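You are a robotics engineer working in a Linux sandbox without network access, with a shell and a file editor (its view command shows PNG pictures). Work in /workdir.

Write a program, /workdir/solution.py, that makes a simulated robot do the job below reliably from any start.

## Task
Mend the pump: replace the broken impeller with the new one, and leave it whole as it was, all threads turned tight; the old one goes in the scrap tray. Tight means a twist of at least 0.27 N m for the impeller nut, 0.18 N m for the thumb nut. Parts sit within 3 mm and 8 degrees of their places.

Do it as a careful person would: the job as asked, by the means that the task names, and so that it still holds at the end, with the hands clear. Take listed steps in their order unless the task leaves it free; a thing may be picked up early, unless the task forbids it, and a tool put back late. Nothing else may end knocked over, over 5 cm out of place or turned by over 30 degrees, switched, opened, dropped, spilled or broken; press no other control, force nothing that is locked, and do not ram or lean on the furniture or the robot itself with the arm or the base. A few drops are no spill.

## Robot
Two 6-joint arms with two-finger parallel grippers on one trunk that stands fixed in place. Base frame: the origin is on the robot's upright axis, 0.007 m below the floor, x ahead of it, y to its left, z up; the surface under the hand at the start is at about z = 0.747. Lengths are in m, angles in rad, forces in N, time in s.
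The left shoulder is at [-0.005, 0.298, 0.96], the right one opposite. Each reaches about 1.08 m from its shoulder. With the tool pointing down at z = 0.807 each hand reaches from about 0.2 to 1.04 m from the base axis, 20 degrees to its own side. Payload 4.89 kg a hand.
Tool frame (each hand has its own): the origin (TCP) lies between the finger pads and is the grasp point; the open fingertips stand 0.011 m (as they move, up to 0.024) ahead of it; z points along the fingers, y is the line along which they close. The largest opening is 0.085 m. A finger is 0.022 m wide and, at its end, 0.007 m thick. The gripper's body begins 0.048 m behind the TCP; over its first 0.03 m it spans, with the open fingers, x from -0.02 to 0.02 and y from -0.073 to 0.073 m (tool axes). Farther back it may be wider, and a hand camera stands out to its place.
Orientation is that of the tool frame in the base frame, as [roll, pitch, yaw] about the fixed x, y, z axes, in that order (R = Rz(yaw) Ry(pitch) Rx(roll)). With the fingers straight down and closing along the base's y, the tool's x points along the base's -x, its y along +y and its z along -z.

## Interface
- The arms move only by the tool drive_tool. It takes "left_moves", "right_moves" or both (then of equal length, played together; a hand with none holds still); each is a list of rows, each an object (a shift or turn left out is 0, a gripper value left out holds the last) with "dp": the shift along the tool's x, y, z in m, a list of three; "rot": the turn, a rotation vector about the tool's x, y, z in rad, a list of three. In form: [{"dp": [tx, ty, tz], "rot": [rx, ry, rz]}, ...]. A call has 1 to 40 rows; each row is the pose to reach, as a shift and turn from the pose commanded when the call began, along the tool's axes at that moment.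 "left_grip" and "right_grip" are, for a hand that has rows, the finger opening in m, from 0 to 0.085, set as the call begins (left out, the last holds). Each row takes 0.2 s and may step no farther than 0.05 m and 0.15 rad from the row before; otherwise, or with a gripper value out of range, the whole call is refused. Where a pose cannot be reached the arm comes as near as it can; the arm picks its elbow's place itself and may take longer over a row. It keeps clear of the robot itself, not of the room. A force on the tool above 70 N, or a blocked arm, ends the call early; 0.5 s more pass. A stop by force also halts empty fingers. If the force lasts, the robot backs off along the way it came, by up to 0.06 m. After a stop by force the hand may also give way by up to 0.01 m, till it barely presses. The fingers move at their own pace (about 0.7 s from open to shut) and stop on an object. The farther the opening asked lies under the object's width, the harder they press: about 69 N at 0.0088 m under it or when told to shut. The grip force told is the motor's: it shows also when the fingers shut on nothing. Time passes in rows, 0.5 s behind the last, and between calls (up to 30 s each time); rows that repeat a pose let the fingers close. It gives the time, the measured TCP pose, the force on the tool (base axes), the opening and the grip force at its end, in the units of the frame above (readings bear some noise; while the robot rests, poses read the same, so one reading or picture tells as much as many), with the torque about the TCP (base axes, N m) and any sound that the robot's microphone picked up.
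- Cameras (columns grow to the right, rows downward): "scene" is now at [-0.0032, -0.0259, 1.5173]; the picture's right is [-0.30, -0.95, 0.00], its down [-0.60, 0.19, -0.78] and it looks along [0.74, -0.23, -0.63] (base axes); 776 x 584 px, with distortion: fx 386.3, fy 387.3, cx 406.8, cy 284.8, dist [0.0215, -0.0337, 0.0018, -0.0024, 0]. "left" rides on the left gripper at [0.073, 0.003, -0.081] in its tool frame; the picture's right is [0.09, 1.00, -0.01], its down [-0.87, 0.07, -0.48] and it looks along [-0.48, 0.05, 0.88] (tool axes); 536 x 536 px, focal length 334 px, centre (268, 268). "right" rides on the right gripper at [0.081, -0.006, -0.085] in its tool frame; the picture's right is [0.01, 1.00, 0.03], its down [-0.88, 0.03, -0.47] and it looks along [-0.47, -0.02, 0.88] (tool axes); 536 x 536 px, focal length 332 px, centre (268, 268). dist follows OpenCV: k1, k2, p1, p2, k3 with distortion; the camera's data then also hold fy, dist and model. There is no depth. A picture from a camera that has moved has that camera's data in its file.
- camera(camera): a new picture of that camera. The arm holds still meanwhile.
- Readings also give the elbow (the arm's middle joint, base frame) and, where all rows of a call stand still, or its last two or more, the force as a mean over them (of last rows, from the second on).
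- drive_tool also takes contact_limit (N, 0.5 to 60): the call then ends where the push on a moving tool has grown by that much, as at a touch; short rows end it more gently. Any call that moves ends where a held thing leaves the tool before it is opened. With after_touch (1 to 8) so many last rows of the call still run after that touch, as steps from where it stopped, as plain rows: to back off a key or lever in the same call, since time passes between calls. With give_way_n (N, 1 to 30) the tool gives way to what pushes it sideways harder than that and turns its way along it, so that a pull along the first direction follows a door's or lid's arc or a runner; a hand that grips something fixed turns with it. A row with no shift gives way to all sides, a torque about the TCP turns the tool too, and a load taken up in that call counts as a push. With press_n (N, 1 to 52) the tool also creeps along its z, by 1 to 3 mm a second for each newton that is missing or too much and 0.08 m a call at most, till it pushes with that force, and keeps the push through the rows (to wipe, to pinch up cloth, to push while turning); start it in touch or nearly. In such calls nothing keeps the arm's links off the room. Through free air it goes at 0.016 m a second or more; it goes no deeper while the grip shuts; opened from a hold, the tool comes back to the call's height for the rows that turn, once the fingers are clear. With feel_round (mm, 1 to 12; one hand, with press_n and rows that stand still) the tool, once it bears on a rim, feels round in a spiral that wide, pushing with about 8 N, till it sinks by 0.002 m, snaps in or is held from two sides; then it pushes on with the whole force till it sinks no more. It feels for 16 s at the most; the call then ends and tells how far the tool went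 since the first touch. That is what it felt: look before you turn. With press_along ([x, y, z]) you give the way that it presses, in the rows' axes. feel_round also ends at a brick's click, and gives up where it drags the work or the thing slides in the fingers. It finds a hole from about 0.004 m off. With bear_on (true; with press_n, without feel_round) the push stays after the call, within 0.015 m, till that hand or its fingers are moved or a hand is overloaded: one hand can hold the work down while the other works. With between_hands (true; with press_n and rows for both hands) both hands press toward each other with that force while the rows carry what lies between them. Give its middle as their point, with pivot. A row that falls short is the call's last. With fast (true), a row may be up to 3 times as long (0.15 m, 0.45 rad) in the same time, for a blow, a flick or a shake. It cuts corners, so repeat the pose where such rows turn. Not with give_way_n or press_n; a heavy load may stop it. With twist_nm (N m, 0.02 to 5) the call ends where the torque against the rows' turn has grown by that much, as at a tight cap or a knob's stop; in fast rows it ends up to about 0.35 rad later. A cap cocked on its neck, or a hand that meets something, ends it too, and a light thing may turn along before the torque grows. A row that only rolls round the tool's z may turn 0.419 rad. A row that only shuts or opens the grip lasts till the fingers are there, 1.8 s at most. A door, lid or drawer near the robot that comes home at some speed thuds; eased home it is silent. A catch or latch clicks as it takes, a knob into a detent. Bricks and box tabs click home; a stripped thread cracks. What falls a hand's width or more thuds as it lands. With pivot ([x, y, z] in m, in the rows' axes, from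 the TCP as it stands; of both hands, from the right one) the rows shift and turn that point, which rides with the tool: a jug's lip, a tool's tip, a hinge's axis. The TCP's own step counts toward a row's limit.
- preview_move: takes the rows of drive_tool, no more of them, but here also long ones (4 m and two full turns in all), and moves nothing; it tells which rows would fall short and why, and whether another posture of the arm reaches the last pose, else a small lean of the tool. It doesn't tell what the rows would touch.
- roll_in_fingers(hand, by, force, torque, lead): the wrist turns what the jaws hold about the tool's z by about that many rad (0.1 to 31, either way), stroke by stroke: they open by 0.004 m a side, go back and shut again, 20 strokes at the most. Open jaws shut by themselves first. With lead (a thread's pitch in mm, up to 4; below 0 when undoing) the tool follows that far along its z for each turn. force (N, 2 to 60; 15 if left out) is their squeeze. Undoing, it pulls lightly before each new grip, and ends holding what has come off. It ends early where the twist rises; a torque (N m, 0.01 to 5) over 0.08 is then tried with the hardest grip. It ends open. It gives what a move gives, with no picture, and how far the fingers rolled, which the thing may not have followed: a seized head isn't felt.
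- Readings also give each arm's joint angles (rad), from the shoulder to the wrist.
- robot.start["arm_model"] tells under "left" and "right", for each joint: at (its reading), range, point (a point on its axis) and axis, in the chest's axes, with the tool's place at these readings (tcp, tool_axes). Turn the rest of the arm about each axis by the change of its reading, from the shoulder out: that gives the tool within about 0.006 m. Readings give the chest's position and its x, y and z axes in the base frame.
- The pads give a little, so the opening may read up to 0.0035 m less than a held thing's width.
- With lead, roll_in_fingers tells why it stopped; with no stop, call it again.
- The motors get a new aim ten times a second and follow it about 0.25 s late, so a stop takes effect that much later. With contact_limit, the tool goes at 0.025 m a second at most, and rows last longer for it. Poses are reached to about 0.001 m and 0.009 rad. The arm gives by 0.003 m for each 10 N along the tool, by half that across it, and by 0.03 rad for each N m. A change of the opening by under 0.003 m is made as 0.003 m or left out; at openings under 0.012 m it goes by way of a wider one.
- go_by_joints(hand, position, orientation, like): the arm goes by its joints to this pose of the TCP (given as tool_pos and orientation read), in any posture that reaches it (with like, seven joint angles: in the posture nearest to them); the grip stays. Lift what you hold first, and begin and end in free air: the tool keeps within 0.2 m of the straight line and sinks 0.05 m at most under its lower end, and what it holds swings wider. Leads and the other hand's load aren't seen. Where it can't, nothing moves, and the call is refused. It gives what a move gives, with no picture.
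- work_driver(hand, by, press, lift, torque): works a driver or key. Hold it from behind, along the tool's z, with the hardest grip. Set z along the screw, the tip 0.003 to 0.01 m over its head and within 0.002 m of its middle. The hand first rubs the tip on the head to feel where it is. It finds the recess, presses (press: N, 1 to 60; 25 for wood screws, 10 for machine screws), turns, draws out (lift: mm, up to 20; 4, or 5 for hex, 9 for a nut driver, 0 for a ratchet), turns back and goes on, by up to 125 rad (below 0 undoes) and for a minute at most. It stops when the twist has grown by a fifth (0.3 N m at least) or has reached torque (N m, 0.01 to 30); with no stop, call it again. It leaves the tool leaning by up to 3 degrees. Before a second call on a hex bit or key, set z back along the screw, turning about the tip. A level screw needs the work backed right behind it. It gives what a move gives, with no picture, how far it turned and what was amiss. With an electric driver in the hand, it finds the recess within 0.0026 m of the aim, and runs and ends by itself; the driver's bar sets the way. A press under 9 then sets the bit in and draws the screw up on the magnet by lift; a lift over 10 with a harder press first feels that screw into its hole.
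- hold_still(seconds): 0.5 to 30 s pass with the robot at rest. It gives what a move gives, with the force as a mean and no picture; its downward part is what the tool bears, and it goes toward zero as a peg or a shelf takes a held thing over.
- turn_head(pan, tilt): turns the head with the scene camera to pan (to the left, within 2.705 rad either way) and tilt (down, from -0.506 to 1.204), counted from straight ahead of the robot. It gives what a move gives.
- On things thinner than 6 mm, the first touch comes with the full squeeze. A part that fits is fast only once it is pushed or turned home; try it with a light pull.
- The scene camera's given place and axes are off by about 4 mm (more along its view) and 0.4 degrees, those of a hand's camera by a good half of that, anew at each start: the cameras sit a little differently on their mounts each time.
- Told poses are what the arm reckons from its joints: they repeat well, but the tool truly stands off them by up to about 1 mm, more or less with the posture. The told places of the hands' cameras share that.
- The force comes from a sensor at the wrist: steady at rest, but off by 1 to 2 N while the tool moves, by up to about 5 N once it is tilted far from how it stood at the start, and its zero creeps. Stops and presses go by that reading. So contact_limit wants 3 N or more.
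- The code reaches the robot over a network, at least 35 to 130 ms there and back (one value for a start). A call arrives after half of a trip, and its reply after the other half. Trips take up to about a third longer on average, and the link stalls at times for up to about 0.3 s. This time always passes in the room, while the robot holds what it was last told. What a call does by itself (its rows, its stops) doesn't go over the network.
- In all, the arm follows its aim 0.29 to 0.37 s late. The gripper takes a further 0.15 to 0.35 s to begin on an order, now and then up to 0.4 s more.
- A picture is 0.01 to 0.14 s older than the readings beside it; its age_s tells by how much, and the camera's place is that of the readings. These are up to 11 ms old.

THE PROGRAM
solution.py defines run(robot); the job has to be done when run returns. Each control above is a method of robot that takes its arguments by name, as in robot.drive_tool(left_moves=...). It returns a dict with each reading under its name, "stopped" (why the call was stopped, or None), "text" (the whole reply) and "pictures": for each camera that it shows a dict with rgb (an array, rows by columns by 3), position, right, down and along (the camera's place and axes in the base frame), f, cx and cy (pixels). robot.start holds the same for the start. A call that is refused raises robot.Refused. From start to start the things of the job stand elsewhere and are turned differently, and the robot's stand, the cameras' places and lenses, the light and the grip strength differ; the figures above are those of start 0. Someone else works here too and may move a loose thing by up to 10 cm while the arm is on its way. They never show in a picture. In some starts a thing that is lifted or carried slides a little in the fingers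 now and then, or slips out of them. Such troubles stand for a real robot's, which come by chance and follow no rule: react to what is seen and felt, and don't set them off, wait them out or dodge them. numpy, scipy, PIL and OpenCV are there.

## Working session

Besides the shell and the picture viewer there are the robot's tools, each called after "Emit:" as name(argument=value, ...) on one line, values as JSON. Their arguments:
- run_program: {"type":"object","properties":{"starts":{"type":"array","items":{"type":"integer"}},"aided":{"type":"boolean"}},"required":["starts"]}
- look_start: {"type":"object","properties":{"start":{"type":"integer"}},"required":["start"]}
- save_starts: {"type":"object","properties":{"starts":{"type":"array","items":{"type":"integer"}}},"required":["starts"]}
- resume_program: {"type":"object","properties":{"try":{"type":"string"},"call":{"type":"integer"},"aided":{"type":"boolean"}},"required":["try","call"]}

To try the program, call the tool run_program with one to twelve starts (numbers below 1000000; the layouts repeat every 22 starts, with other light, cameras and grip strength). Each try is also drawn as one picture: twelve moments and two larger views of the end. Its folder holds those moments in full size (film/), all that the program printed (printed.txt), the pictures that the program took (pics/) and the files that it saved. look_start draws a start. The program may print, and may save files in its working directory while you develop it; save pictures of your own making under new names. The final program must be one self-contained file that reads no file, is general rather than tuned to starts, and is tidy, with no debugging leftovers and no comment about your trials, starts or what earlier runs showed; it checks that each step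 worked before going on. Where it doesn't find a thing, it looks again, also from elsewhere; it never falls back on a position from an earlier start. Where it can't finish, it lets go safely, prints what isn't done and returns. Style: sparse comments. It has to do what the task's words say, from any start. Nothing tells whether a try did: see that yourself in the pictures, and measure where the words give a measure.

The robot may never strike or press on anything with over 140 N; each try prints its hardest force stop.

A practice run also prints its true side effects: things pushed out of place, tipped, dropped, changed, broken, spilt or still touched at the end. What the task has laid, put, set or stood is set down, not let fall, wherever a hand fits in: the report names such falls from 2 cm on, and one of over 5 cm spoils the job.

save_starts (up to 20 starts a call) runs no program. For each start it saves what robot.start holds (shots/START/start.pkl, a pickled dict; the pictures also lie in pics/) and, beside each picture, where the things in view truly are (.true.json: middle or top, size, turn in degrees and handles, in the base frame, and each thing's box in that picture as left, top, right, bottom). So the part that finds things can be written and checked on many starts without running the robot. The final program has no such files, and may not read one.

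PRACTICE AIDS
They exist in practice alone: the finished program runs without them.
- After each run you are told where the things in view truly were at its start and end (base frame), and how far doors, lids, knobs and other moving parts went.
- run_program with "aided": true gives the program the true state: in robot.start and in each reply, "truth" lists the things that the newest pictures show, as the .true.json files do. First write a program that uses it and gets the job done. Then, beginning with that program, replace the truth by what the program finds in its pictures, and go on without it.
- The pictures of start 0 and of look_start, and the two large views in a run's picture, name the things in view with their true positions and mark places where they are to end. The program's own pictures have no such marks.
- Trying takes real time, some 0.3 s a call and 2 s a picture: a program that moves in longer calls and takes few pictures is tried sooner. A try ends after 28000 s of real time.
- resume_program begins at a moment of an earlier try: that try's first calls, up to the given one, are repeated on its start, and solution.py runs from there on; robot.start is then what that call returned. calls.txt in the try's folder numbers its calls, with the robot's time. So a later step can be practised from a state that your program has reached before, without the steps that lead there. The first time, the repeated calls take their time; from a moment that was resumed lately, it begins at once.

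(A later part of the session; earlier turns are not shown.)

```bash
            cells = plan.cells[(cv2.distanceTransform(table, cv2.DIST_L2, 3) * plan.step > radius + 0.025)
                               & (away > max(0.2, radius + 0.15)) & (away < 0.45)]
            things = self.obstacles(part)
            good = (norm(cells[:, None, :2] - things[:, :2]) - things[:, 2]).min(1) > radius + 0.05
            good &= cells[:, 0] < self.pump.pos[0] - 0.08
            for hand in hands:
                good &= (hand.strain(cells + 0.22 * UP) < -0.02) & (cells[:, 0] > hand.shoulder[0] + 0.33)
            if good.any():
                return cells[good][norm(cells[good] - self.pump.pos + [0.2, 0, 0]).argmin()]
        raise Trouble('there is no free place on the table')

    def height_on_seat(self, views, part):
        """How far above its seat a part shows on the pump, or None if it is not there."""
        shape, seat = part.kind.shape, self.pump.carrying(Pose(part.seat))
        for view in views:
            view.blockers = [(self.pump_shape(part), self.pump)]
        trials = [seat.moved([0, 0, rise, 0, 0, 0]) for rise in np.arange(-1.5, 11 if part.kind.pitch else 4.1, 0.5) * MM]
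        scores = [sum(support(view, shape, trial) for view in views) for trial in trials]
        best = trials[np.argmax(scores)]
        clear = np.mean([quality(view, shape, best) for view in views])
        colour = np.mean([colour_match(view, part.kind, best) for view in views])
        note('seat', part.kind.name, 'rise', (best.pos - seat.pos)[2] / MM, 'q', clear, 'col', colour)  #DBG
        for view in views:
            view.blockers = []
        return (best.pos - seat.pos)[2] if clear > 0.38 and colour > 0.4 else None

    def inspect_pump(self, point, roll=np.pi / 2, height=HOVER, grip=None):
        """Hover over a point of the pump and fix its pose from two opposite sides; ends at the given roll."""
        hand = self.hand
        for attempt in range(4):
            rolls = np.clip(roll - np.copysign(np.pi, roll), -ROLL_LIMIT, ROLL_LIMIT), roll
            pos = self.pump.world(point) + height * UP
            self.travel(hand, pos, facing(hand.roll_at(pos, facing(0))[0] - np.clip(rolls[0], -0.5, 0.5)), grip)
            views = []
            for turn in rolls:
                hand.roll_to(turn)
                views.append(hand.view())
            shape, before = self.pump_shape(), self.pump
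            guesses = [track(view, shape, before, 6 * MM, np.radians([-3, -1.5, 0, 1.5, 3]))[0] for view in views]
            free = FREEDOMS[[0, 1, 5]]
            pose = before.moved(fit_jointly(views, shape, guesses, lambda x: (before.moved(x @ free), 0.1 * x), 3) @ free)
            clear = np.mean([quality(view, shape, pose) for view in views])
            note('pump', pose.pos / MM, np.degrees(pose.yaw), 'moved', (pose.pos - before.pos) / MM, 'q', clear, [(g.pos - pose.pos)[:2] / MM for g in guesses])  #DBG
            if clear > 0.42:
                self.pump = pose
                if norm(pose.world(point) - before.world(point)) < 0.008:
                    return views
            else:
                self.seek_pump(0.09 + 0.05 * attempt)
        raise Trouble('the pump does not show clearly')

    def seek_pump(self, distance):
        shape = self.pump_shape()
        view = self.look_at(self.hand, self.pump.world([0, 0, PUMP_TOP]), distance)
        pose = search(view, shape, self.pump, 0.12)
        pose, clear = track(view, shape, pose, 6 * MM, np.radians(np.arange(-60, 61, 2)))
        note('seek', pose.pos / MM, clear)  #DBG
        if clear > 0.38:
            self.pump = pose

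    def spot_part(self, view, part, near=None):
        """The best sighting of a part standing on the table, or None."""
        kind, best = part.kind, (0.45, None)
        places = [place for _, place in Plan(view, self.table + kind.shape.top / 2).spots(kind, 4)]
        for place in places + ([] if near is None else [near]):
            twins = [other.pose.pos for other in self.parts if other.kind is kind and other is not part
                     and other.pose and not other.mounted]
            if any(norm((place - twin)[:2]) < 0.015 for twin in twins):
                continue
            pose = Pose(at(place, self.table), spin(part.pose.yaw if part.pose else 0), self.pump.scale)
            pose = search(view, kind.shape, pose, 0.008 + 0.3 * kind.blob)
            pose, clear = track(view, kind.shape, pose, 2 * MM, np.radians(np.arange(-88, 90, 2)) if kind is COVER else None)
            colour = colour_match(view, kind, pose)
            note('  cand', kind.name, pose.pos / MM, 'q', clear, 'col', colour)  #DBG
            if colour > 0.4 and clear > best[0]:
                best = (clear, pose)
        return best[1]

    def places_to_look(self, part):
        if part.pose:
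            yield part.pose.pos, HOVER
            yield part.pose.pos, 0.2
        for view in self.scene_views():
            for _, place in Plan(view, self.table + part.kind.shape.top / 2).spots(part.kind, 3):
                if norm((place - self.pump.pos)[:2]) < 0.5 and min(hand.strain(place) for hand in self.hands) < 0.12:
                    yield place, 0.16
        for offset in 0.15 * ring(6):
            yield self.pump.pos + offset, 0.29

    def best_hand(self, places):
        return min(self.hands, key=lambda hand: (max(0, *(hand.strain(place) for place in places)), hand is not self.hand))

    def find(self, part, hand=None):
        """Find a loose part and end with a hand hovering right over it; gives that hand."""
        grip, top = part.kind.grip + 0.02, part.kind.shape.top * self.pump.scale
        for place, distance in self.places_to_look(part):
            for _ in range(4):
                point = at(place, self.table + top)
                eye = hand or self.best_hand([point + 0.03 * UP])
                pose = self.spot_part(self.look_at(eye, point, distance, part, grip), part, place)
                if pose is None:
                    break
                part.pose = pose
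                if distance == HOVER and norm((pose.pos - place)[:2]) < 0.015:
                    part.dropped = False
                    return eye
                place, distance = pose.pos, HOVER
        raise Trouble(f'the {part.kind.name} is nowhere to be seen')

    def find_tray(self):
        for view in self.scene_views():
            spots = Plan(view, self.table + 0.014).spots(TRAY, 1)
            if spots and spots[0][0] > 0.25:
                self.tray = spots[0][1]
                return
        raise Trouble('the scrap tray is nowhere to be seen')


class Job(Bench):
    def __init__(self, robot):
        super().__init__(robot)
        self.home = None

    def steps(self):
        steps = [('find the pump', self.survey, ())]
        steps += [(f'take off the {part.kind.name}', self.remove, (part,)) for part in self.parts[:5]]
        steps.append(('put the broken impeller in the scrap tray', self.scrap, (self.old,)))
        steps += [(f'fit the {part.kind.name}', self.mount, (part,))
                  for part in (self.new, self.washer, self.nut, self.cover, *self.thumbs)]
        return steps + [('leave the pump where it stood', self.put_back, ())]

    def touch(self, point, doubt):
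        """The height of the surface at a point, felt with the fingertips."""
        hand = self.hand
        rot, _ = self.posture(hand, [point + 0.04 * UP])
        tips = tip_length(0.024) * rot[:, 2] - 0.011 * norm(rot[:2, 2]) * UP
        self.travel(hand, point - tips + doubt * UP, rot, 0.024)
        hand.grip(0.024)
        if not hand.lower(2 * doubt, 1.6 * MM):
            raise Trouble('the fingertips met no surface')
        height = (hand.pose.pos + tips)[2]
        hand.go(hand.aim.pos + 0.02 * UP)
        note('touch', height / MM)  #DBG
        return height

    def pump_strain(self, hand, shift=0.0):
        return max(hand.strain(self.pump.world(part.seat) + shift + 0.07 * UP) for part in self.thumbs)

    def survey(self):
        for hand in self.hands:
            hand.park()
        self.pump = next((pose for view in self.scene_views() for pose in pumps_seen(view, self.table)), None)
        if self.pump is None:
            raise Trouble('the pump is nowhere to be seen')
        self.find_tray()
        hand = self.hand = min(self.hands, key=self.pump_strain)
        self.table = self.touch(self.free_spot(self.new, [hand]), 0.028)
        for _ in range(4):
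            seen = pumps_seen(self.look_at(hand, at(self.pump.pos, self.table + PUMP_TOP), 0.08, grip=0.06), self.table)
            if not seen:
                raise Trouble('the pump is not where it was seen')
            self.pump = track(hand.view(), self.pump_shape(), seen[0], 0.008, [0])[0]
            top = self.touch(self.pump.world([0, 0, PUMP_TOP]), 0.018)
            self.pump = self.pump._replace(scale=(top - self.table) / PUMP_TOP)
            note('scale', self.pump.scale, 'strain', self.pump_strain(hand))  #DBG
            if self.pump_strain(hand) < 0.008:
                return self.calibrate()
            self.draw_pump_near()
        raise Trouble('the pump stays out of reach')

    def calibrate(self):
        hand, shape, views = self.hand, self.pump_shape(), []
        self.travel(hand, self.pump.world([0, 0, PUMP_TOP]) + 0.05 * UP, facing(0), 0.085)
        for roll in np.array([3, 1, -1, -3]) * np.pi / 4:
            hand.roll_to(roll)
            views.append(hand.view())
        guesses = [track(view, shape, self.pump, 0.014, np.radians([-3, 0, 3]))[0] for view in views]
        fix, pose = calibrate(views, shape, self.pump, guesses)
        clear = np.mean([quality(view, shape, pose) for view in views])
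        note('fix', fix / MM, pose.pos / MM, np.degrees(pose.yaw), 'q', clear)  #DBG
        if clear < 0.5:
            raise Trouble('the pump does not show clearly')
        hand.fix, self.pump = fix, pose

    def draw_pump_near(self):
        shifts = [shift for shift in grid(0.25, 0.01).reshape(-1, 3) if self.pump_strain(self.hand, shift) < -0.01
                  and abs(shift[1]) <= -0.5 * shift[0]]
        if not shifts:
            raise Trouble('the pump is out of reach')
        if self.home is None:
            self.home = self.pump.pos
        self.carry_pump(min(shifts, key=lambda shift: norm(shift)
                            + 5 * max(0.19 - norm((self.pump.pos + shift - self.tray)[:2]), 0)))

    def carry_pump(self, shift):
        """Lift the closed pump by its neck just clear of the table and shift it."""
        hand, neck = self.hand, self.pump.world([0, 0, PUMP_TOP])
        rot, _ = self.posture(hand, [neck + 0.04 * UP, neck + shift + 0.04 * UP])
        self.travel(hand, neck - 0.05 * rot[:, 2], rot, COVER.grip + 0.02)
        self.pump = track(hand.view(), self.pump_shape(), self.pump, 0.01, [0])[0]
        self.clasp(hand, self.cover, self.pump.carrying(Pose(self.cover.seat)), rot)
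        hand.grip(0)
        start, level = hand.aim.pos, hand.pose.pos[2]
        for rise in np.arange(6, 17, 2) * MM:
            hand.work(start + rise * UP, step=2 * MM)
            if hand.pose.pos[2] > level + 1.5 * MM:
                break
        if hand.holding:
            hand.work(hand.aim.pos + shift, contact_limit=25)
        hand.work(at(hand.aim.pos, start[2]), step=1.5 * MM)
        self.pump = self.pump.moved([*(hand.aim.pos - start)[:2], 0, 0, 0, 0])
        hand.release(COVER.grip + 0.016)
        hand.go(hand.aim.pos - 0.04 * rot[:, 2])

    def put_back(self):
        for _ in range(3):
            if self.home is None or norm(self.home - self.pump.pos) < 0.015:
                return
            self.carry_pump(self.home - self.pump.pos)
            self.seek_pump(0.07)
        raise Trouble('the pump does not come back to its place')

    def clasp(self, hand, part, pose, rot):
        """From above, shut the fingers on an upright part."""
        kind, width = part.kind, part.kind.grip * pose.scale
        level = pose.world([0, 0, kind.shape.top]) - tip_length(width) * rot[:, 2] + 0.009 * norm(rot[:2, 2]) * UP
        hand.go(level + 0.006 * UP, rot, step=0.012, grip=width + (0.009 if kind is WASHER else 0.014))
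        hand.settle(level + 0.006 * UP, rot)
        goal = level - kind.depth * pose.scale * UP
        if kind is WASHER and not part.mounted:
            hand.lower(0.014)
        else:
            hand.go(goal, rot, step=0.003, contact_limit=5)
        if hand.pose.pos[2] > level[2] - 0.4 * kind.depth:
            raise Trouble(f'the fingers landed on the {kind.name}')
        hand.grip(width - 0.007)
        if not hand.holding or abs(hand.gap - width) > 0.005:
            raise Trouble(f'the fingers missed the {kind.name}')

    def take_up(self, hand, part, pose):
        held = hand.pose.relative(pose)
        hand.load, hand.held = part, held._replace(pos=held.pos * [1, 0, 1])
        part.mounted, part.pose = False, None

    def in_fingers(self, hand, view):
        """Where the held part shows in the tool frame, if it shows clearly."""
        kind, view.blockers = hand.load.kind, []
        pose, clear = track(view, kind.shape, view.tool.carrying(hand.held), 6 * MM,
                            np.radians(np.arange(-9, 10, 1.5)) if kind is COVER else None)
        seen = view.tool.relative(pose)
        note('held', kind.name, hand.held.pos / MM, 'seen', (seen.pos - hand.held.pos) / MM, np.degrees(rotvec(seen.rot @ hand.held.rot.T)[2]), 'q', clear)  #DBG
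        return seen if clear > 0.4 else None

    def pick(self, hand, part, rots):
        """Pick a part off the table; a first grip across the last one centres it."""
        pose = part.pose
        for count, rot in enumerate(rots):
            if count:
                hand.release(part.kind.grip * pose.scale + 0.009)
                hand.go(hand.aim.pos + 0.004 * UP)
                hand.roll_to(hand.roll_at(hand.aim.pos, rot)[0])
            self.clasp(hand, part, pose, rot)
            across = hand.pose.rot[:, 1]
            pose = part.pose = pose._replace(pos=pose.pos - hand.pose.local(pose.pos)[1] * at(across, 0))
        self.take_up(hand, part, pose)
        hand.go(hand.aim.pos + 0.02 * UP, step=0.006)
        seen = self.in_fingers(hand, hand.view())
        if seen and len(rots) == 1:
            hand.held = seen

    def set_down(self, hand, place, rot=None):
        part = hand.load
        if rot is None:
            rot = facing(self.pump.yaw if part.kind is COVER else 0)
        pos = place - rot @ hand.held.pos
        self.travel(hand, pos + 0.03 * UP, rot)
        hand.go(pos + 0.011 * UP, rot, step=0.01)
        if not hand.lower(0.024, 1.5 * MM):
            raise Trouble(f'the {part.kind.name} met nothing to stand on')
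        part.pose = Pose(at(hand.pose.world(hand.held.pos), place[2]), spin(hand.pose.carrying(hand.held).yaw), self.pump.scale)
        hand.release(hand.gap + 0.014)
        hand.go(hand.aim.pos + 0.04 * UP, step=0.015)

    def fetch(self, part):
        """Get a loose part into the working hand, upright and centred."""
        for _ in range(4):
            hand = self.find(part)
            point = part.pose.world([0, 0, part.kind.shape.top]) + 0.015 * UP
            rots = [facing(part.pose.yaw)] if part.kind is COVER else [facing(-np.pi / 4), facing(np.pi / 4)]
            if hand is self.hand and hand.strain(point) < 0 and all(self.room(Pose(point, rot), part) > 0.003 for rot in rots):
                return self.pick(hand, part, rots)
            rot, _ = self.posture(hand, [point], part)
            self.pick(hand, part, [rot])
            self.set_down(hand, self.free_spot(part, [hand, self.hand]), rot)
        raise Trouble(f'the {part.kind.name} stays out of reach')

    def tug(self):
        """Pull lightly on what the fingers hold; true if it stays."""
        hand = self.hand
        level = hand.pose.pos[2]
        hand.work(at(hand.aim.pos, level + 2.6 * MM))
        fast = hand.pose.pos[2] < level + 1.2 * MM
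        if fast:
            hand.work(at(hand.aim.pos, level))
        return fast

    def regrip(self, part, roll):
        hand, width = self.hand, part.kind.grip * self.pump.scale
        pos = at((hand.pose.pos + hand.aim.pos) / 2, hand.pose.pos[2])
        hand.release(width + 0.008)
        hand.roll_to(roll, pos)
        hand.grip(width - 0.007)
        if not hand.holding:
            raise Trouble(f'the fingers lost the {part.kind.name}')

    def stroke(self, part, roll, **options):
        hand = self.hand
        turn = roll - hand.roll
        return hand.work(at(hand.aim.pos, hand.pose.pos[2] - part.kind.pitch * turn / (2 * np.pi)), turn, **options)

    def undo(self, part, pose):
        """Unscrew the gripped nut; gives its pose once it is free."""
        hand = self.hand
        level = hand.pose.pos[2]
        for _ in range(14):
            self.stroke(part, -ROLL_LIMIT)
            foot = pose.pos[2] + hand.pose.pos[2] - level
            if foot > self.pump.world(part.seat)[2] + 3 * part.kind.pitch and not self.tug():
                return pose._replace(pos=at(hand.pose.pos, pose.pos[2] + hand.pose.pos[2] - level))
            self.regrip(part, ROLL_LIMIT)
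        raise Trouble(f'the {part.kind.name} does not come off')

    def grip_roll(self, part):
        if part.kind is COVER:
            return self.hand.roll_at(self.pump.pos, facing(self.pump.yaw))[0]
        return ROLL_LIMIT if part.kind.pitch else 1.0

    def check_seat(self, part):
        views = self.inspect_pump(at(part.seat, 0.155), self.grip_roll(part), grip=part.kind.grip + 0.02)
        rise = self.height_on_seat(views, part)
        if rise is not None:
            part.mounted, part.dropped = True, False
        return rise

    def take_off(self, part):
        """Lift a part off the pump; false if it is no longer on it."""
        hand = self.hand
        rise = self.check_seat(part) if part.mounted or part.dropped else None
        if not part.mounted:
            return False
        pose = self.pump.carrying(Pose(part.seat + max(rise or 0, 0) * UP * bool(part.kind.pitch)))
        self.clasp(hand, part, pose, facing(hand.aim.yaw))
        if part.kind.pitch:
            pose = self.undo(part, pose)
        self.take_up(hand, part, pose)
        if hand.go(hand.aim.pos + (self.pump.world(part.peg)[2] + 0.006 - pose.pos[2]) * UP, step=0.004, contact_limit=10):
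            hand.load, part.mounted = None, True
            raise Trouble(f'the {part.kind.name} is stuck')
        hand.go(hand.aim.pos + 0.012 * UP)
        if abs(hand.roll) > 1.5:
            hand.roll_to(0)
        self.in_fingers(hand, hand.view())  #DBG
        return True

    def remove(self, part):
        if self.take_off(part):
            self.set_down(self.hand, self.free_spot(part, [self.hand]))
        elif part.dropped:
            self.find(part)

    def scrap(self, part):
        hand = self.hand
        self.take_off(part)
        self.find_tray()
        if hand.load and hand.strain(self.tray + 0.2 * UP) > 0:
            self.set_down(hand, self.free_spot(part, self.hands))
        rot = facing(0)
        if not hand.load:
            hand = self.best_hand([self.tray + 0.05 * UP])
            self.find(part, hand)
            rot, _ = self.posture(hand, [part.pose.pos + 0.04 * UP, self.tray + 0.03 * UP, self.tray + 0.1 * UP], part)
            self.pick(hand, part, [rot])
        for _ in range(3):
            self.travel(hand, self.tray + 0.15 * UP - rot @ hand.held.pos + 0.05 * rot[:, 1] * np.sign(hand.shoulder[1] - self.tray[1]), rot)
            spots = Plan(hand.view(), self.table + 0.014).spots(TRAY, 1)
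            note('tray', self.tray / MM, [(a, b / MM) for a, b in spots])  #DBG
            if spots and spots[0][0] > 0.15:
                before, self.tray = self.tray, spots[0][1]
                if norm(self.tray - before) < 0.04:
                    break
            else:
                self.find_tray()
        self.set_down(hand, at(self.tray, self.table + 0.004), rot)
        view = self.look_at(hand, self.tray, 0.14, part, 0.085)
        note('tray after', [(a, b / MM) for a, b in Plan(view, self.table + 0.014).spots(TRAY, 1)], track(view, part.kind.shape, part.pose, 0.01))  #DBG

    def put_on(self, part):
        """Slide the held part onto its shaft or studs as far as it goes."""
        hand, kind = self.hand, part.kind
        roll = -ROLL_LIMIT if kind.pitch else self.grip_roll(part)
        views = self.inspect_pump(at(part.seat, 0.159), roll, hand.held.pos[2] + 0.024)
        seen = self.in_fingers(hand, views[1])
        self.in_fingers(hand, views[0])  #DBG
        if seen and norm(seen.pos - hand.held.pos) > 1.5 * MM:
            hand.held = seen
        turn = wrap(self.pump.yaw - hand.aim.carrying(hand.held).yaw, np.pi) if kind is COVER else 0
        rot = facing(hand.aim.yaw + turn)
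        mouth = self.pump.world(at(part.seat, 0.1483) if kind is COVER else part.peg) - rot @ hand.held.pos
        needed = 2.4 * MM if kind.pitch else 0.008
        for offset in np.r_[np.zeros((1, 3)), 0.9 * MM * ring(6), 1.8 * MM * ring(10)]:
            hand.go(mouth + offset + 0.003 * UP, rot, step=0.008)
            hand.settle(mouth + offset + 0.003 * UP, rot)
            hand.lower(0.014)
            note('sunk', (mouth[2] - hand.pose.pos[2]) / MM, offset / MM)  #DBG
            if mouth[2] - hand.pose.pos[2] > needed:
                break
        else:
            raise Trouble(f'the {kind.name} does not go on')
        if not kind.pitch:
            seat = self.pump.world(part.seat) - rot @ hand.held.pos
            hand.go(at(hand.aim.pos, seat[2] + 0.003), rot, step=0.003, contact_limit=8)
            hand.go(hand.aim.pos - 0.01 * UP, step=MM, contact_limit=5)
            note('seated', (hand.pose.pos[2] - seat[2]) / MM)  #DBG
        hand.load, part.mounted = None, True

    def start_thread(self, part):
        hand = self.hand
        for _ in range(3):
            self.stroke(part, ROLL_LIMIT, press_n=4)
            hand.aim = hand.aim.moved([0, 0, -1.6 * MM, 0, 0, 0])
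            caught = self.tug()
            if not caught:
                hand.lower(0.006)
            self.regrip(part, -ROLL_LIMIT)
            if caught:
                return
        raise Trouble(f'the {part.kind.name} does not take the thread')

    def run_down(self, part, foot):
        """Turn the gripped nut, whose foot lies so far below the tool, till it meets its seat."""
        hand = self.hand
        for _ in range(12):
            left = hand.pose.pos[2] - foot - self.pump.world(part.seat)[2]
            note('left', left / MM)  #DBG
            if self.stroke(part, ROLL_LIMIT, twist_nm=0.12, pace=0.41 if left > 2.2 * MM else 0.15):
                return
            self.regrip(part, -ROLL_LIMIT)
        raise Trouble(f'the {part.kind.name} does not come to its seat')

    def tighten(self, part):
        hand, target = self.hand, part.kind.torque
        for _ in range(3):
            self.regrip(part, -2.0)
            hand.rest()
            zero = hand.read('ft_torque')[2]
            hand.grip(0)
            twist = 0.0
            while hand.roll < ROLL_LIMIT - 0.2:
                self.stroke(part, hand.roll + np.clip(0.8 * (target - twist), 0.04, 0.2), pace=0.1)
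                hand.rest()
                twist = hand.read('ft_torque')[2] - zero
                note('twist', twist, hand.roll)  #DBG
                if twist >= target:
                    return
        raise Trouble(f'the {part.kind.name} does not get tight')

    def mount(self, part):
        hand, kind = self.hand, part.kind
        rise = self.check_seat(part) if part.mounted or part.dropped else None
        if rise is None:
            part.mounted = False
            self.fetch(part)
            self.put_on(part)
        elif kind.pitch:
            hand.roll_to(-ROLL_LIMIT)
            self.clasp(hand, part, self.pump.carrying(Pose(part.seat + rise * UP)), facing(hand.aim.yaw))
        if kind.pitch:
            if rise is None or rise > 4 * MM:
                self.start_thread(part)
            self.run_down(part, tip_length(kind.grip) + (kind.shape.top - kind.depth) * self.pump.scale)
            self.tighten(part)
        self.withdraw(hand)
        rise = self.check_seat(part)
        if rise is None or rise > 2 * MM:
            raise Trouble(f'the {kind.name} is not on its seat')

    def withdraw(self, hand):
        if hand.holding:
            hand.release(hand.gap + 0.012)
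        if not hand.parked and hand.aim.pos[2] < self.table + 0.2:
            hand.go(hand.aim.pos + 0.03 * UP, step=0.012)

    def let_go(self):
        """Set down whatever is held and lift the fingers clear."""
        for hand in self.hands:
            try:
                if hand.load:
                    hand.go(hand.aim.pos + 0.02 * UP, step=0.005)
                    self.set_down(hand, self.free_spot(hand.load, [hand]), spin(-hand.aim.yaw) @ hand.aim.rot)
                else:
                    self.withdraw(hand)
            except (Trouble, self.robot.Refused) as trouble:
                print(f'While letting go: {trouble}.')

    def persist(self, step, arguments):
        for _ in range(5):
            try:
                step(*arguments)
                return True
            except (Trouble, self.robot.Refused) as trouble:
                print(f'Hitch: {trouble}.')
                note('HITCH', str(trouble))  #DBG
                self.let_go()
        return False


def run(robot):
    job = Job(robot)
    job = restore(job)  #DBG
    steps = job.steps()
    steps = steps[getattr(job, 'done', 0):]  #DBG
    while steps and job.persist(*steps[0][1:]):
        steps.pop(0)
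        if checkpoint(job, steps): return  #DBG
    for hand in job.hands:
        job.persist(hand.park, ())
    print('Not done: ' + '; '.join(step[0] for step in steps) + '.' if steps else 'The pump is mended.')
E
python3 - <<'E'
p='/workdir/src/c_vision.py'; s=open(p).read()
s=s.replace('''def refine(''','''def support(view, shape, pose):
    points, normals = view.edges(shape, pose)
    return view.edge_score(view.project(pose.world(points)), normals).mean() if len(points) >= 12 else 0.0


def refine(''')
open(p,'w').write(s)
p='/workdir/src/d_parts.py'; s=open(p).read()
s=s.replace('''def pumps_seen(''','''def colour_match(view, kind, pose):
    """How well the part's widest face shows its colour."""
    _, radius, _, top = kind.shape.cylinders[kind.shape.cylinders[:, 1].argmax()]
    points = pose.world(0.72 * radius * ring(24) + top * UP)
    points = points[view.shows(points)]
    return float(kind.likeness(view.tint(points)[:, :3]).mean()) if len(points) else 0.0


def pumps_seen(''')
open(p,'w').write(s)
p='/workdir/src/a_head.py'; s=open(p).read()
s=s.replace('''class Lost(Trouble):
    """The held part has left the fingers."""


''','')
open(p,'w').write(s)
E
cat > src/z_dev.py <<'E'


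import time as _time, pickle as _pickle, sys as _sys, base64 as _b64, traceback as _tb
_T0 = _time.time(); _N = {'call': 0, 'view': 0}; _LAST = {}
def _f(a):
    if isinstance(a, (list, tuple)): return '[' + ','.join(_f(x) for x in a) + ']'
    if isinstance(a, np.ndarray): return _f(a.tolist())
    if isinstance(a, float): return f'{a:.3f}' if abs(a) < 1.05 else f'{a:.2f}' if abs(a) < 10 else f'{a:.1f}'
    return str(a)
def note(*a):
    with open('log.txt', 'a') as f: print('#', *[_f(x) for x in a], file=f)
def trace(h, o):
    names = [fr.name for fr in _tb.extract_stack()[-5:-2]]
    r = h.readings; e = np.round((h.pose.pos - h.aim.pos) * 1e4).astype(int)
    with open('log.txt', 'a') as f:
        print(f"{_N['call']} {_time.time()-_T0:.0f}s t={r['time']} {'.'.join(names[-3:])} {h.side[0]} p={r[h.side+'_tool_pos']} e={e.tolist()} z={np.round(h.pose.rot[:2,2]*1000).astype(int).tolist()} roll={h.roll:.2f} F={r[h.side+'_ft_force']} Tz={r[h.side+'_ft_torque'][2]} g={h.gap} gf={r[h.side+'_grasp_force']}".replace(', ', ','), file=f)
        for l in r['text'].split('\n'):
            if not l.startswith(('left', 'right', 'time', 'chest', 'head')): print('      >', l[:240], file=f)
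def keep(view, hand=None):
    _N['view'] += 1
    pic = dict(_LAST['pic']); pic['rgb'] = None
    _pickle.dump(dict(pic=pic, call=_N['call'], truth=_LAST.get('truth'), **(dict(p=view.tool.pos, R=view.tool.rot, gap=view.gap, fix=hand.fix, load=hand.load and hand.load.kind.name, held=hand.held and tuple(hand.held)) if hand else {})), open(f"v{_N['call']:04d}.pkl", 'wb'))
    note('view', _N['call'], hand.side if hand else 'scene')
def _state(job):
    P = lambda p: p and tuple(p)
    return dict(done=job.done, table=job.table, pump=P(job.pump), tray=job.tray, home=job.home, head=job.head, hand=job.hands.index(job.hand), model=job.hands[0].readings['arm_model'],
                parts=[(p.mounted, P(p.pose), p.dropped) for p in job.parts], hands=[(P(h.aim), h.fix, h.parked, h.sense) for h in job.hands])
def checkpoint(job, steps):
    job.done = len(job.steps()) - len(steps)
    note('=== DONE', job.done, job.steps()[job.done - 1][0], 'call', _N['call'], f'{_time.time()-_T0:.0f}s')
    _pickle.dump(dict(_state(job), call=_N['call']), open(f'state{job.done}.pkl', 'wb'))
    return job.done >= STOP
def restore(job):
    if STATE:
        s = _pickle.loads(_b64.b64decode(STATE)); P = lambda p: p and Pose(*p)
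        job.done, job.table, job.pump, job.tray, job.home, job.head, job.hand = s['done'], s['table'], P(s['pump']), s['tray'], s['home'], s['head'], job.hands[s['hand']]
        for p, (m, q, d) in zip(job.parts, s['parts']): p.mounted, p.pose, p.dropped = m, P(q), d
        for h, (a, f, k, n) in zip(job.hands, s['hands']): h.aim, h.fix, h.parked, h.sense = P(a), f, k, n
    return job
class _Spy:
    def __init__(s, robot):
        s._r, s.Refused, s.start = robot, robot.Refused, robot.start
        if STATE:
            st = _pickle.loads(_b64.b64decode(STATE)); _N['call'] = st['call']
            s.start = dict(s.hold_still(seconds=0.5), arm_model=st['model'])
    def __getattr__(s, name):
        def call(**kw):
            _N['call'] += 1
            r = getattr(s._r, name)(**kw)
            if name == 'camera': _LAST.update(pic=r['pictures'][kw['camera']], truth=r.get('truth'))
            return r
        return call
_run = run
def run(robot):
    try: _run(_Spy(robot))
    except Exception:
        note(_tb.format_exc()); raise
E
cat > build.py <<'E'
import glob, sys, base64, argparse
a = argparse.ArgumentParser(); a.add_argument('--final', action='store_true'); a.add_argument('--stop', type=int, default=99); a.add_argument('--state'); a.add_argument('--extra'); a.add_argument('--out', default='solution.py')
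a = a.parse_args()
s = ''.join(open(f).read() for f in sorted(glob.glob('/workdir/src/[a-y]_*.py')))
if a.final: s = ''.join(l for l in s.splitlines(True) if '#DBG' not in l)
else:
    s += f"\nSTOP = {a.stop}\nSTATE = {base64.b64encode(open(a.state,'rb').read()) if a.state else None!r}\n" + open('/workdir/src/z_dev.py').read()
    if a.extra: s += open(a.extra).read()
compile(s, 'solution.py', 'exec'); open('/workdir/' + a.out, 'w').write(s); print(len(s.splitlines()), 'lines')
E
python3 build.py --stop 2; python3 -m pyflakes solution.py 2>&1 | head
```

```text
1253 lines
python3.13: No module named pyflakes
```

Emit:
run_program(starts=[0,2,21,20], aided=true)

```text
start 0: the program ran to its end; ended at 122 s after 75 calls; force stops 0; side effects: none; picture: runs/014_start0/film.png
truly, at the start (base frame, m): spare sump pump middle [0.795, -0.295, 0.826], turned -104.0 degrees; new impeller middle [0.74, -0.519, 0.758], turned -9.0 degrees; intake cover middle [0.785, -0.293, 0.886], turned -104.0 degrees; impeller nut middle [0.785, -0.293, 0.9], turned -104.0 degrees; thumb nut middle [0.8, -0.233, 0.896], turned 110.0 degrees; thumb nut middle [0.77, -0.353, 0.894], turned -104.0 degrees; scrap top [0.921, -0.007, 0.751], turned -109.0 degrees
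truly, at the end (base frame, m): spare sump pump middle [0.795, -0.295, 0.826], turned -104.0 degrees; new impeller middle [0.74, -0.519, 0.758], turned -9.0 degrees; intake cover middle [0.785, -0.293, 0.886], turned -104.0 degrees; thumb nut middle [0.585, -0.293, 0.756], turned 135.0 degrees; scrap top [0.921, -0.007, 0.751], turned -109.0 degrees; scrap tray middle [0.921, -0.007, 0.759], turned -109.0 degrees

start 2: the program ran to its end; ended at 140 s after 81 calls; force stops 0; side effects: none; picture: runs/014_start2/film.png
truly, at the start (base frame, m): spare sump pump middle [0.743, 0.101, 0.809], turned -86.0 degrees; new impeller middle [0.79, -0.145, 0.742], turned 96.0 degrees; intake cover middle [0.733, 0.1, 0.867], turned -86.0 degrees; thumb nut middle [0.729, 0.161, 0.875], turned -86.0 degrees; thumb nut middle [0.737, 0.04, 0.875], turned -86.0 degrees; scrap top [0.773, 0.405, 0.735], turned -108.0 degrees
truly, at the end (base frame, m): spare sump pump middle [0.743, 0.103, 0.809], turned -85.0 degrees; new impeller middle [0.79, -0.145, 0.742], turned 96.0 degrees; intake cover middle [0.734, 0.102, 0.867], turned -85.0 degrees; impeller nut middle [0.734, 0.102, 0.881], turned -85.0 degrees; thumb nut middle [0.533, 0.1, 0.74], turned -77.0 degrees; thumb nut middle [0.739, 0.041, 0.875], turned -85.0 degrees; scrap tray middle [0.773, 0.405, 0.744], turned -108.0 degrees

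start 21: the program ran to its end; ended at 174 s after 99 calls; force stops 0; side effects: none; picture: runs/014_start21/film.png
truly, at the start (base frame, m): spare sump pump middle [0.858, 0.023, 0.809], turned -88.0 degrees; new impeller middle [0.891, -0.199, 0.741], turned -117.0 degrees; intake cover middle [0.848, 0.022, 0.868], turned -88.0 degrees; thumb nut middle [0.846, 0.084, 0.877], turned 96.0 degrees; thumb nut middle [0.851, -0.04, 0.877], turned 160.0 degrees; scrap top [0.883, 0.32, 0.734], turned -84.0 degrees
truly, at the end (base frame, m): spare sump pump middle [0.798, 0.043, 0.809], turned -88.0 degrees; new impeller middle [0.891, -0.199, 0.741], turned -117.0 degrees; intake cover middle [0.789, 0.043, 0.868], turned -88.0 degrees; impeller nut middle [0.788, 0.043, 0.883], turned -88.0 degrees; thumb nut middle [0.589, 0.042, 0.739], turned 136.0 degrees; thumb nut middle [0.79, -0.019, 0.877], turned 160.0 degrees; scrap top [0.883, 0.32, 0.734], turned -84.0 degrees; scrap tray middle [0.883, 0.32, 0.743], turned -84.0 degrees

start 20: the program ran to its end; ended at 183 s after 112 calls; force stops 0; side effects: none; picture: runs/014_start20/film.png
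truly, at the start (base frame, m): spare sump pump middle [0.909, -0.24, 0.821], turned -114.0 degrees; new impeller middle [0.848, -0.508, 0.753], turned -179.0 degrees; intake cover middle [0.9, -0.236, 0.88], turned -114.0 degrees; thumb nut middle [0.925, -0.18, 0.888], turned 51.0 degrees; thumb nut middle [0.875, -0.292, 0.888], turned -114.0 degrees; scrap top [0.89, -0.007, 0.746], turned -102.0 degrees
truly, at the end (base frame, m): spare sump pump middle [0.859, -0.24, 0.821], turned -114.0 degrees; new impeller middle [0.848, -0.508, 0.753], turned -179.0 degrees; intake cover middle [0.85, -0.236, 0.88], turned -114.0 degrees; thumb nut middle [0.648, -0.235, 0.751], turned 18.0 degrees; scrap top [0.89, -0.007, 0.746], turned -102.0 degrees; scrap tray middle [0.89, -0.007, 0.755], turned -102.0 degrees
```

```bash
cd /workdir; cut -c1-215 runs/014_start2/log.txt; for s in 0 20 21; do echo == $s; grep '^#' runs/014_start$s/log.txt | grep -v '# view'; done; tail -3 runs/014_start2/calls.txt; ls runs/014_start2/pics | head -30
```

```text
1 2s t=2.5 survey.park.go l p=[0.4498,0.6005,1.0503] e=[-3,4,3] z=[1,-4] roll=0.75 F=[1.0,0.4,0.0] Tz=-0.02 g=0.0851 gf=0.1
2 4s t=6.0 survey.park.go r p=[0.4504,-0.5998,1.0504] e=[3,1,4] z=[0,4] roll=-0.75 F=[0.0,0.0,0.5] Tz=0.01 g=0.0851 gf=0.2
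# view 3 scene
# view 4 scene
# view 5 scene
6 13s t=11.4 touch.travel.go l p=[0.5257,0.098,0.8366] e=[-11,4,-14] z=[-5,4] roll=-0.37 F=[0.1,0.9,-0.6] Tz=-0.01 g=0.024 gf=0.1
7 13s t=12.5 touch.travel.go l p=[0.5271,0.098,0.7972] e=[3,4,2] z=[3,-4] roll=-0.36 F=[0.7,0.1,-0.2] Tz=0.01 g=0.024 gf=0.1
8 15s t=14.2 touch.grip.work l p=[0.527,0.0974,0.7973] e=[0,-4,2] z=[3,-4] roll=-0.37 F=[0.7,0.1,-0.8] Tz=0.02 g=0.024 gf=0.1
9 19s t=20.6 touch.lower.go l p=[0.5264,0.0971,0.7552] e=[0,0,0] z=[2,-2] roll=-0.37 F=[0.5,0.2,0.4] Tz=0.01 g=0.024 gf=0.0
      > stopped in row 29 (left hand): the force on the tool changed by as much as was asked; the commanded pose now lies on the row's line, as far along as the tool got
10 19s t=21.4 survey.touch.go l p=[0.5263,0.0974,0.775] e=[-1,3,-2] z=[3,-4] roll=-0.37 F=[0.1,0.9,-0.7] Tz=-0.02 g=0.024 gf=0.0
# touch 731.2
11 20s t=22.9 look_at.travel.go l p=[0.5269,0.0975,0.9281] e=[6,3,1] z=[3,-4] roll=-0.37 F=[0.0,0.4,-0.9] Tz=0.0 g=0.024 gf=0.0
12 22s t=24.8 look_at.travel.go l p=[0.7287,0.0983,0.9761] e=[2,-6,-5] z=[-3,-2] roll=-0.27 F=[0.4,0.4,-0.5] Tz=-0.02 g=0.06 gf=0.0
# view 13 left
# view 14 left
15 24s t=26.3 touch.travel.go l p=[0.7338,0.1002,0.9316] e=[2,-7,-4] z=[-2,8] roll=-0.27 F=[0.5,0.4,0.3] Tz=0.0 g=0.024 gf=0.2
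16 25s t=27.2 touch.grip.work l p=[0.7338,0.1002,0.9318] e=[1,-4,0] z=[-2,8] roll=-0.27 F=[0.7,0.7,0.3] Tz=-0.01 g=0.024 gf=0.0
17 29s t=30.1 touch.lower.go l p=[0.7339,0.1006,0.9172] e=[0,0,0] z=[-2,6] roll=-0.27 F=[0.5,0.7,0.4] Tz=0.0 g=0.024 gf=0.2
      > stopped in row 12 (left hand): the force on the tool changed by as much as was asked; the commanded pose now lies on the row's line, as far along as the tool got
18 30s t=31.0 survey.touch.go l p=[0.7337,0.1006,0.9368] e=[-2,0,-4] z=[-1,7] roll=-0.27 F=[1.0,0.8,-1.5] Tz=-0.01 g=0.024 gf=0.1
# touch 893.2
# scale 0.979 strain -0.084
19 31s t=32.5 calibrate.travel.go l p=[0.7339,0.1005,0.9432] e=[3,-4,0] z=[0,-2] roll=-0.26 F=[1.0,0.8,-1.0] Tz=0.0 g=0.0851 gf=0.1
20 33s t=34.6 calibrate.roll_to.work l p=[0.7334,0.1014,0.9431] e=[-3,7,-1] z=[-3,0] roll=2.36 F=[0.6,0.3,0.1] Tz=-0.02 g=0.0851 gf=0.0
# view 21 left
22 35s t=36.1 calibrate.roll_to.work l p=[0.7335,0.1007,0.943] e=[-1,-4,-1] z=[1,-4] roll=0.78 F=[1.1,0.6,0.2] Tz=-0.02 g=0.0851 gf=0.2
# view 23 left
24 36s t=37.7 calibrate.roll_to.work l p=[0.7335,0.1006,0.9435] e=[0,-3,4] z=[4,1] roll=-0.79 F=[0.2,0.4,-0.1] Tz=0.0 g=0.0851 gf=0.0
# view 25 left
26 38s t=39.3 calibrate.roll_to.work l p=[0.7334,0.1007,0.9434] e=[-1,0,1] z=[4,-4] roll=-2.36 F=[0.4,-0.1,-0.4] Tz=-0.01 g=0.0851 gf=0.0
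# view 27 left
# fix [-0.204,1.42,2.35,3.41,-4.96,-1.025] [732.7,100.3,731.2] 3.36 q 0.790
# === DONE 1 find the pump call 27 40s
28 43s t=43.9 inspect_pump.travel.go l p=[0.73,0.1618,0.9435] e=[9,4,5] z=[0,-6] roll=-0.22 F=[0.4,0.0,-0.4] Tz=-0.02 g=0.0451 gf=0.1
# view 29 left
30 45s t=46.3 inspect_pump.roll_to.work l p=[0.7298,0.1618,0.943] e=[2,2,-2] z=[-5,-1] roll=2.90 F=[0.5,0.2,0.2] Tz=-0.01 g=0.0451 gf=0.1
# view 31 left
# pump [732.5,99.9,731.2] 3.38 moved [-0.177,-0.360,0.000] q 0.772 [[0.198,-0.156],[-0.178,0.017]]
# seat thumb nut rise 0.500 q 0.912 col 1.000
32 47s t=48.0 take_off.clasp.go l p=[0.7289,0.1605,0.9149] e=[0,-5,2] z=[2,0] roll=2.89 F=[1.0,0.0,0.3] Tz=0.0 g=0.0392 gf=0.1
33 48s t=48.9 clasp.settle.go l p=[0.7289,0.1607,0.9147] e=[0,-3,0] z=[2,0] roll=2.89 F=[1.1,-0.2,0.6] Tz=0.0 g=0.0392 gf=0.1
34 49s t=50.6 take_off.clasp.go l p=[0.7284,0.1618,0.9] e=[-5,8,1] z=[2,0] roll=2.89 F=[0.9,0.4,0.0] Tz=0.01 g=0.0392 gf=0.2
35 54s t=52.7 clasp.grip.work l p=[0.7284,0.1616,0.9002] e=[-3,2,3] z=[2,0] roll=2.89 F=[-0.2,0.7,0.8] Tz=-0.04 g=0.0256 gf=49.6
36 64s t=56.4 undo.stroke.work l p=[0.7288,0.1617,0.9009] e=[1,3,-2] z=[-2,1] roll=-2.90 F=[0.8,1.2,0.1] Tz=-0.03 g=0.0256 gf=50.0
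37 66s t=57.6 release.grip.work l p=[0.7288,0.1617,0.9009] e=[1,3,-2] z=[-2,1] roll=-2.90 F=[1.0,1.0,-0.1] Tz=-0.01 g=0.0333 gf=0.1
38 69s t=61.3 regrip.roll_to.work l p=[0.7289,0.1618,0.9005] e=[2,2,-4] z=[2,2] roll=2.90 F=[0.6,0.2,-0.5] Tz=0.0 g=0.0333 gf=0.1
39 72s t=62.8 regrip.grip.work l p=[0.7289,0.1617,0.9007] e=[1,0,0] z=[2,1] roll=2.90 F=[0.7,0.0,-0.7] Tz=-0.02 g=0.0237 gf=45.6
40 83s t=66.5 undo.stroke.work l p=[0.7287,0.1619,0.9016] e=[-1,2,0] z=[-3,0] roll=-2.90 F=[0.3,0.8,-0.6] Tz=-0.01 g=0.0237 gf=45.6
41 85s t=67.8 release.grip.work l p=[0.7287,0.1619,0.9016] e=[-1,2,0] z=[-3,0] roll=-2.90 F=[0.6,0.4,-0.6] Tz=0.01 g=0.0328 gf=0.1
42 88s t=71.4 regrip.roll_to.work l p=[0.7287,0.1618,0.9018] e=[-1,0,2] z=[-2,3] roll=2.90 F=[0.9,0.6,-0.7] Tz=-0.01 g=0.0328 gf=0.1
43 90s t=72.7 regrip.grip.work l p=[0.7286,0.1617,0.902] e=[-1,-1,3] z=[-2,3] roll=2.90 F=[0.7,0.5,-0.5] Tz=-0.02 g=0.0253 gf=53.8
44 100s t=76.4 undo.stroke.work l p=[0.7289,0.1618,0.9031] e=[2,0,2] z=[1,4] roll=-2.90 F=[-0.3,0.1,-0.3] Tz=-0.02 g=0.0253 gf=53.6
45 102s t=77.3 undo.tug.work l p=[0.7287,0.1617,0.9033] e=[0,-1,-24] z=[1,4] roll=-2.90 F=[0.6,-1.0,-7.6] Tz=0.0 g=0.0253 gf=53.7
46 104s t=78.2 undo.tug.work l p=[0.729,0.1622,0.9031] e=[3,4,0] z=[1,6] roll=-2.90 F=[0.0,1.5,-2.6] Tz=-0.01 g=0.0253 gf=53.2
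47 106s t=80.0 release.grip.work l p=[0.7288,0.1613,0.9029] e=[1,-5,-2] z=[1,6] roll=-2.90 F=[-0.1,0.4,-0.9] Tz=-0.02 g=0.0333 gf=0.0
48 109s t=83.7 regrip.roll_to.work l p=[0.7288,0.1621,0.903] e=[-1,1,-1] z=[-4,3] roll=2.91 F=[0.4,0.4,-0.4] Tz=-0.01 g=0.0333 gf=0.2
49 111s t=85.0 regrip.grip.work l p=[0.7288,0.162,0.9031] e=[0,0,0] z=[-4,1] roll=2.91 F=[0.5,0.4,-0.9] Tz=-0.03 g=0.0248 gf=49.5
50 120s t=88.8 undo.stroke.work l p=[0.7285,0.1619,0.904] e=[-3,-1,0] z=[-3,1] roll=-2.90 F=[0.3,0.1,-0.9] Tz=-0.02 g=0.0248 gf=48.9
51 122s t=89.7 undo.tug.work l p=[0.7284,0.1618,0.9041] e=[-4,-2,-25] z=[-5,2] roll=-2.90 F=[0.5,-0.5,-8.3] Tz=0.0 g=0.0248 gf=48.3
52 124s t=90.5 undo.tug.work l p=[0.7286,0.1622,0.904] e=[-2,2,0] z=[-3,5] roll=-2.90 F=[0.3,1.9,-3.7] Tz=0.02 g=0.0248 gf=49.3
53 126s t=91.6 release.grip.work l p=[0.729,0.1615,0.9041] e=[2,-5,1] z=[-3,5] roll=-2.90 F=[0.2,0.5,-1.0] Tz=-0.01 g=0.0336 gf=0.0
54 129s t=95.3 regrip.roll_to.work l p=[0.7288,0.162,0.904] e=[1,-1,0] z=[0,2] roll=2.91 F=[0.5,0.2,-0.5] Tz=0.01 g=0.0336 gf=0.0
55 131s t=96.6 regrip.grip.work l p=[0.7288,0.1621,0.9041] e=[0,0,1] z=[0,4] roll=2.90 F=[0.6,0.5,-0.2] Tz=0.01 g=0.0243 gf=47.7
56 140s t=100.2 undo.stroke.work l p=[0.7286,0.1618,0.905] e=[-2,-3,0] z=[-1,-2] roll=-2.90 F=[0.3,-0.1,-0.1] Tz=-0.05 g=0.0237 gf=42.7
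57 142s t=101.1 undo.tug.work l p=[0.7285,0.1618,0.9053] e=[-3,-3,-23] z=[-2,0] roll=-2.90 F=[0.8,-0.7,-7.6] Tz=0.0 g=0.0237 gf=42.7
58 145s t=102.0 undo.tug.work l p=[0.7288,0.1622,0.9051] e=[0,1,1] z=[-2,0] roll=-2.89 F=[0.4,1.5,-3.1] Tz=-0.02 g=0.0237 gf=42.3
59 146s t=103.3 release.grip.work l p=[0.7288,0.1622,0.9051] e=[0,1,1] z=[-2,0] roll=-2.89 F=[0.8,-0.1,-0.9] Tz=0.0 g=0.0328 gf=0.0
60 149s t=107.0 regrip.roll_to.work l p=[0.7289,0.1622,0.9054] e=[1,1,3] z=[0,2] roll=2.90 F=[0.4,-0.1,-0.5] Tz=-0.02 g=0.0328 gf=0.0
61 152s t=108.4 regrip.grip.work l p=[0.7289,0.1621,0.9055] e=[1,-1,2] z=[0,2] roll=2.90 F=[0.6,-0.5,-0.4] Tz=-0.02 g=0.0253 gf=53.6
62 161s t=112.1 undo.stroke.work l p=[0.7281,0.1622,0.9062] e=[-7,0,-2] z=[-1,2] roll=-2.91 F=[0.2,-0.2,-0.7] Tz=-0.01 g=0.0253 gf=53.9
63 163s t=113.0 undo.tug.work l p=[0.7285,0.1623,0.9064] e=[-3,1,-24] z=[-1,4] roll=-2.90 F=[0.7,-1.0,-7.2] Tz=0.03 g=0.0253 gf=53.5
64 166s t=113.9 undo.tug.work l p=[0.7289,0.1629,0.9062] e=[1,7,0] z=[0,4] roll=-2.90 F=[0.2,1.4,-2.6] Tz=-0.01 g=0.0253 gf=53.7
65 168s t=115.1 release.grip.work l p=[0.7291,0.1616,0.9063] e=[3,-6,1] z=[0,4] roll=-2.90 F=[0.1,-0.1,-0.8] Tz=0.0 g=0.0333 gf=0.0
66 170s t=118.8 regrip.roll_to.work l p=[0.729,0.162,0.9063] e=[1,-5,1] z=[0,2] roll=2.91 F=[0.0,0.0,-0.8] Tz=-0.01 g=0.0333 gf=0.1
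67 172s t=120.1 regrip.grip.work l p=[0.7289,0.162,0.9064] e=[0,-3,1] z=[0,2] roll=2.90 F=[0.0,-0.2,-0.8] Tz=-0.02 g=0.0248 gf=48.3
68 181s t=123.8 undo.stroke.work l p=[0.7285,0.1627,0.9071] e=[-4,4,-2] z=[-5,-2] roll=-2.89 F=[-0.2,0.0,-0.6] Tz=0.0 g=0.0248 gf=48.4
69 183s t=124.6 undo.tug.work l p=[0.7284,0.1628,0.91] e=[-5,5,3] z=[-4,-2] roll=-2.89 F=[0.4,0.0,-0.6] Tz=0.0 g=0.0248 gf=48.2
70 185s t=125.7 remove.take_off.go l p=[0.7286,0.1627,0.9146] e=[-3,4,-6] z=[-4,-2] roll=-2.89 F=[0.7,0.4,-0.8] Tz=-0.01 g=0.0248 gf=47.9
71 185s t=126.6 remove.take_off.go l p=[0.7284,0.1627,0.9269] e=[-4,2,0] z=[-4,-2] roll=-2.89 F=[0.6,0.2,-0.7] Tz=-0.02 g=0.0248 gf=47.7
72 188s t=128.9 take_off.roll_to.work l p=[0.7285,0.1621,0.9274] e=[-1,-5,5] z=[-2,6] roll=-0.01 F=[0.5,-0.1,-1.2] Tz=-0.02 g=0.0248 gf=48.3
# view 73 left
# held thumb nut [0.099,-0.000,33.1] seen [0.934,0.000,0.003] 0.000 q 0.949
# view 74 scene
75 191s t=130.2 set_down.travel.go l p=[0.7285,0.1623,0.9405] e=[0,0,2] z=[-3,5] roll=-0.01 F=[0.5,0.7,-1.1] Tz=-0.01 g=0.0248 gf=48.1
76 193s t=132.1 set_down.travel.go l p=[0.5326,0.0995,0.94] e=[0,-2,-3] z=[2,-6] roll=-0.36 F=[1.0,0.1,-0.7] Tz=0.0 g=0.0248 gf=47.9
77 195s t=133.7 set_down.travel.go l p=[0.5326,0.0996,0.7945] e=[0,-1,2] z=[2,2] roll=-0.36 F=[0.5,0.3,-0.9] Tz=0.0 g=0.0248 gf=47.9
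78 196s t=134.8 remove.set_down.go l p=[0.5328,0.0997,0.7755] e=[2,0,2] z=[0,4] roll=-0.36 F=[0.1,-0.9,0.3] Tz=0.0 g=0.0248 gf=48.3
79 198s t=137.3 set_down.lower.go l p=[0.5333,0.0993,0.7652] e=[0,0,0] z=[0,4] roll=-0.36 F=[0.1,-0.3,-0.1] Tz=-0.02 g=0.0248 gf=47.9
      > stopped in row 10 (left hand): the force on the tool changed by as much as was asked; the commanded pose now lies on the row's line, as far along as the tool got
80 200s t=138.6 release.grip.work l p=[0.5333,0.0993,0.7652] e=[0,0,0] z=[0,4] roll=-0.36 F=[-0.1,-0.4,-0.4] Tz=-0.04 g=0.0384 gf=0.0
81 200s t=139.9 remove.set_down.go l p=[0.5326,0.0998,0.8051] e=[-7,5,-1] z=[2,4] roll=-0.36 F=[0.8,1.2,-1.5] Tz=-0.02 g=0.0387 gf=0.1
# === DONE 2 take off the thumb nut call 81 200s
== 0
# touch 746.2
# touch 911.6
# scale 1.000 strain -0.092
# fix [1.58,-0.890,-4.23,-5.74,0.430,0.374] [784.7,-293.0,746.2] -13.7 q 0.728
# === DONE 1 find the pump call 27 35s
# pump [784.7,-293.1,746.2] -13.9 moved [-0.066,-0.110,0.000] q 0.736 [[0.062,0.102],[0.049,-0.454]]
# seat thumb nut rise 1.000 q 0.881 col 1.000
# held thumb nut [-0.067,-0.000,33.3] seen [-0.281,-0.046,-0.001] 0.000 q 0.915
# === DONE 2 take off the thumb nut call 75 167s
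== 20
# touch 742.6
# touch 906.2
# scale 0.989 strain 0.034
# touch 906.0
# scale 0.988 strain -0.011
# fix [0.247,0.276,0.574,-1.46,-3.20,-0.189] [850.1,-235.6,742.6] -24.3 q 0.781
# === DONE 1 find the pump call 48 103s
# pump [849.7,-235.6,742.6] -24.4 moved [-0.344,-0.027,0.000] q 0.785 [[0.087,0.051],[-0.264,-0.349]]
# seat thumb nut rise 1.000 q 0.915 col 1.000
# held thumb nut [0.000,0.000,33.1] seen [0.990,0.345,-0.003] 0.000 q 0.933
# === DONE 2 take off the thumb nut call 112 305s
== 21
# touch 730.1
# touch 895.0
# scale 0.997 strain 0.049
# touch 894.9
# scale 0.996 strain -0.012
# fix [-0.337,0.775,5.48,6.12,1.73,0.704] [789.1,42.3,730.1] 2.30 q 0.699
# === DONE 1 find the pump call 52 109s
# pump [788.9,41.6,730.1] 2.48 moved [-0.161,-0.729,0.000] q 0.663 [[0.027,0.126],[-0.344,-0.254]]
# seat thumb nut rise 1.000 q 0.780 col 1.000
# held thumb nut [-0.299,0.000,33.2] seen [-1.14,0.011,0.005] -0.000 q 0.880
# === DONE 2 take off the thumb nut call 99 245s
79 137.3 s drive_tool
80 138.6 s drive_tool
81 139.9 s drive_tool
000_left.json
000_left.png
000_right.json
000_right.png
000_scene.json
000_scene.png
004_scene.json
004_scene.png
005_scene.json
005_scene.png
006_scene.json
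006_scene.png
016_left.json
016_left.png
017_left.json
017_left.png
026_left.json
026_left.png
028_left.json
028_left.png
031_left.json
031_left.png
033_left.json
033_left.png
036_left.json
036_left.png
038_left.json
038_left.png
093_left.json
093_left.png
```

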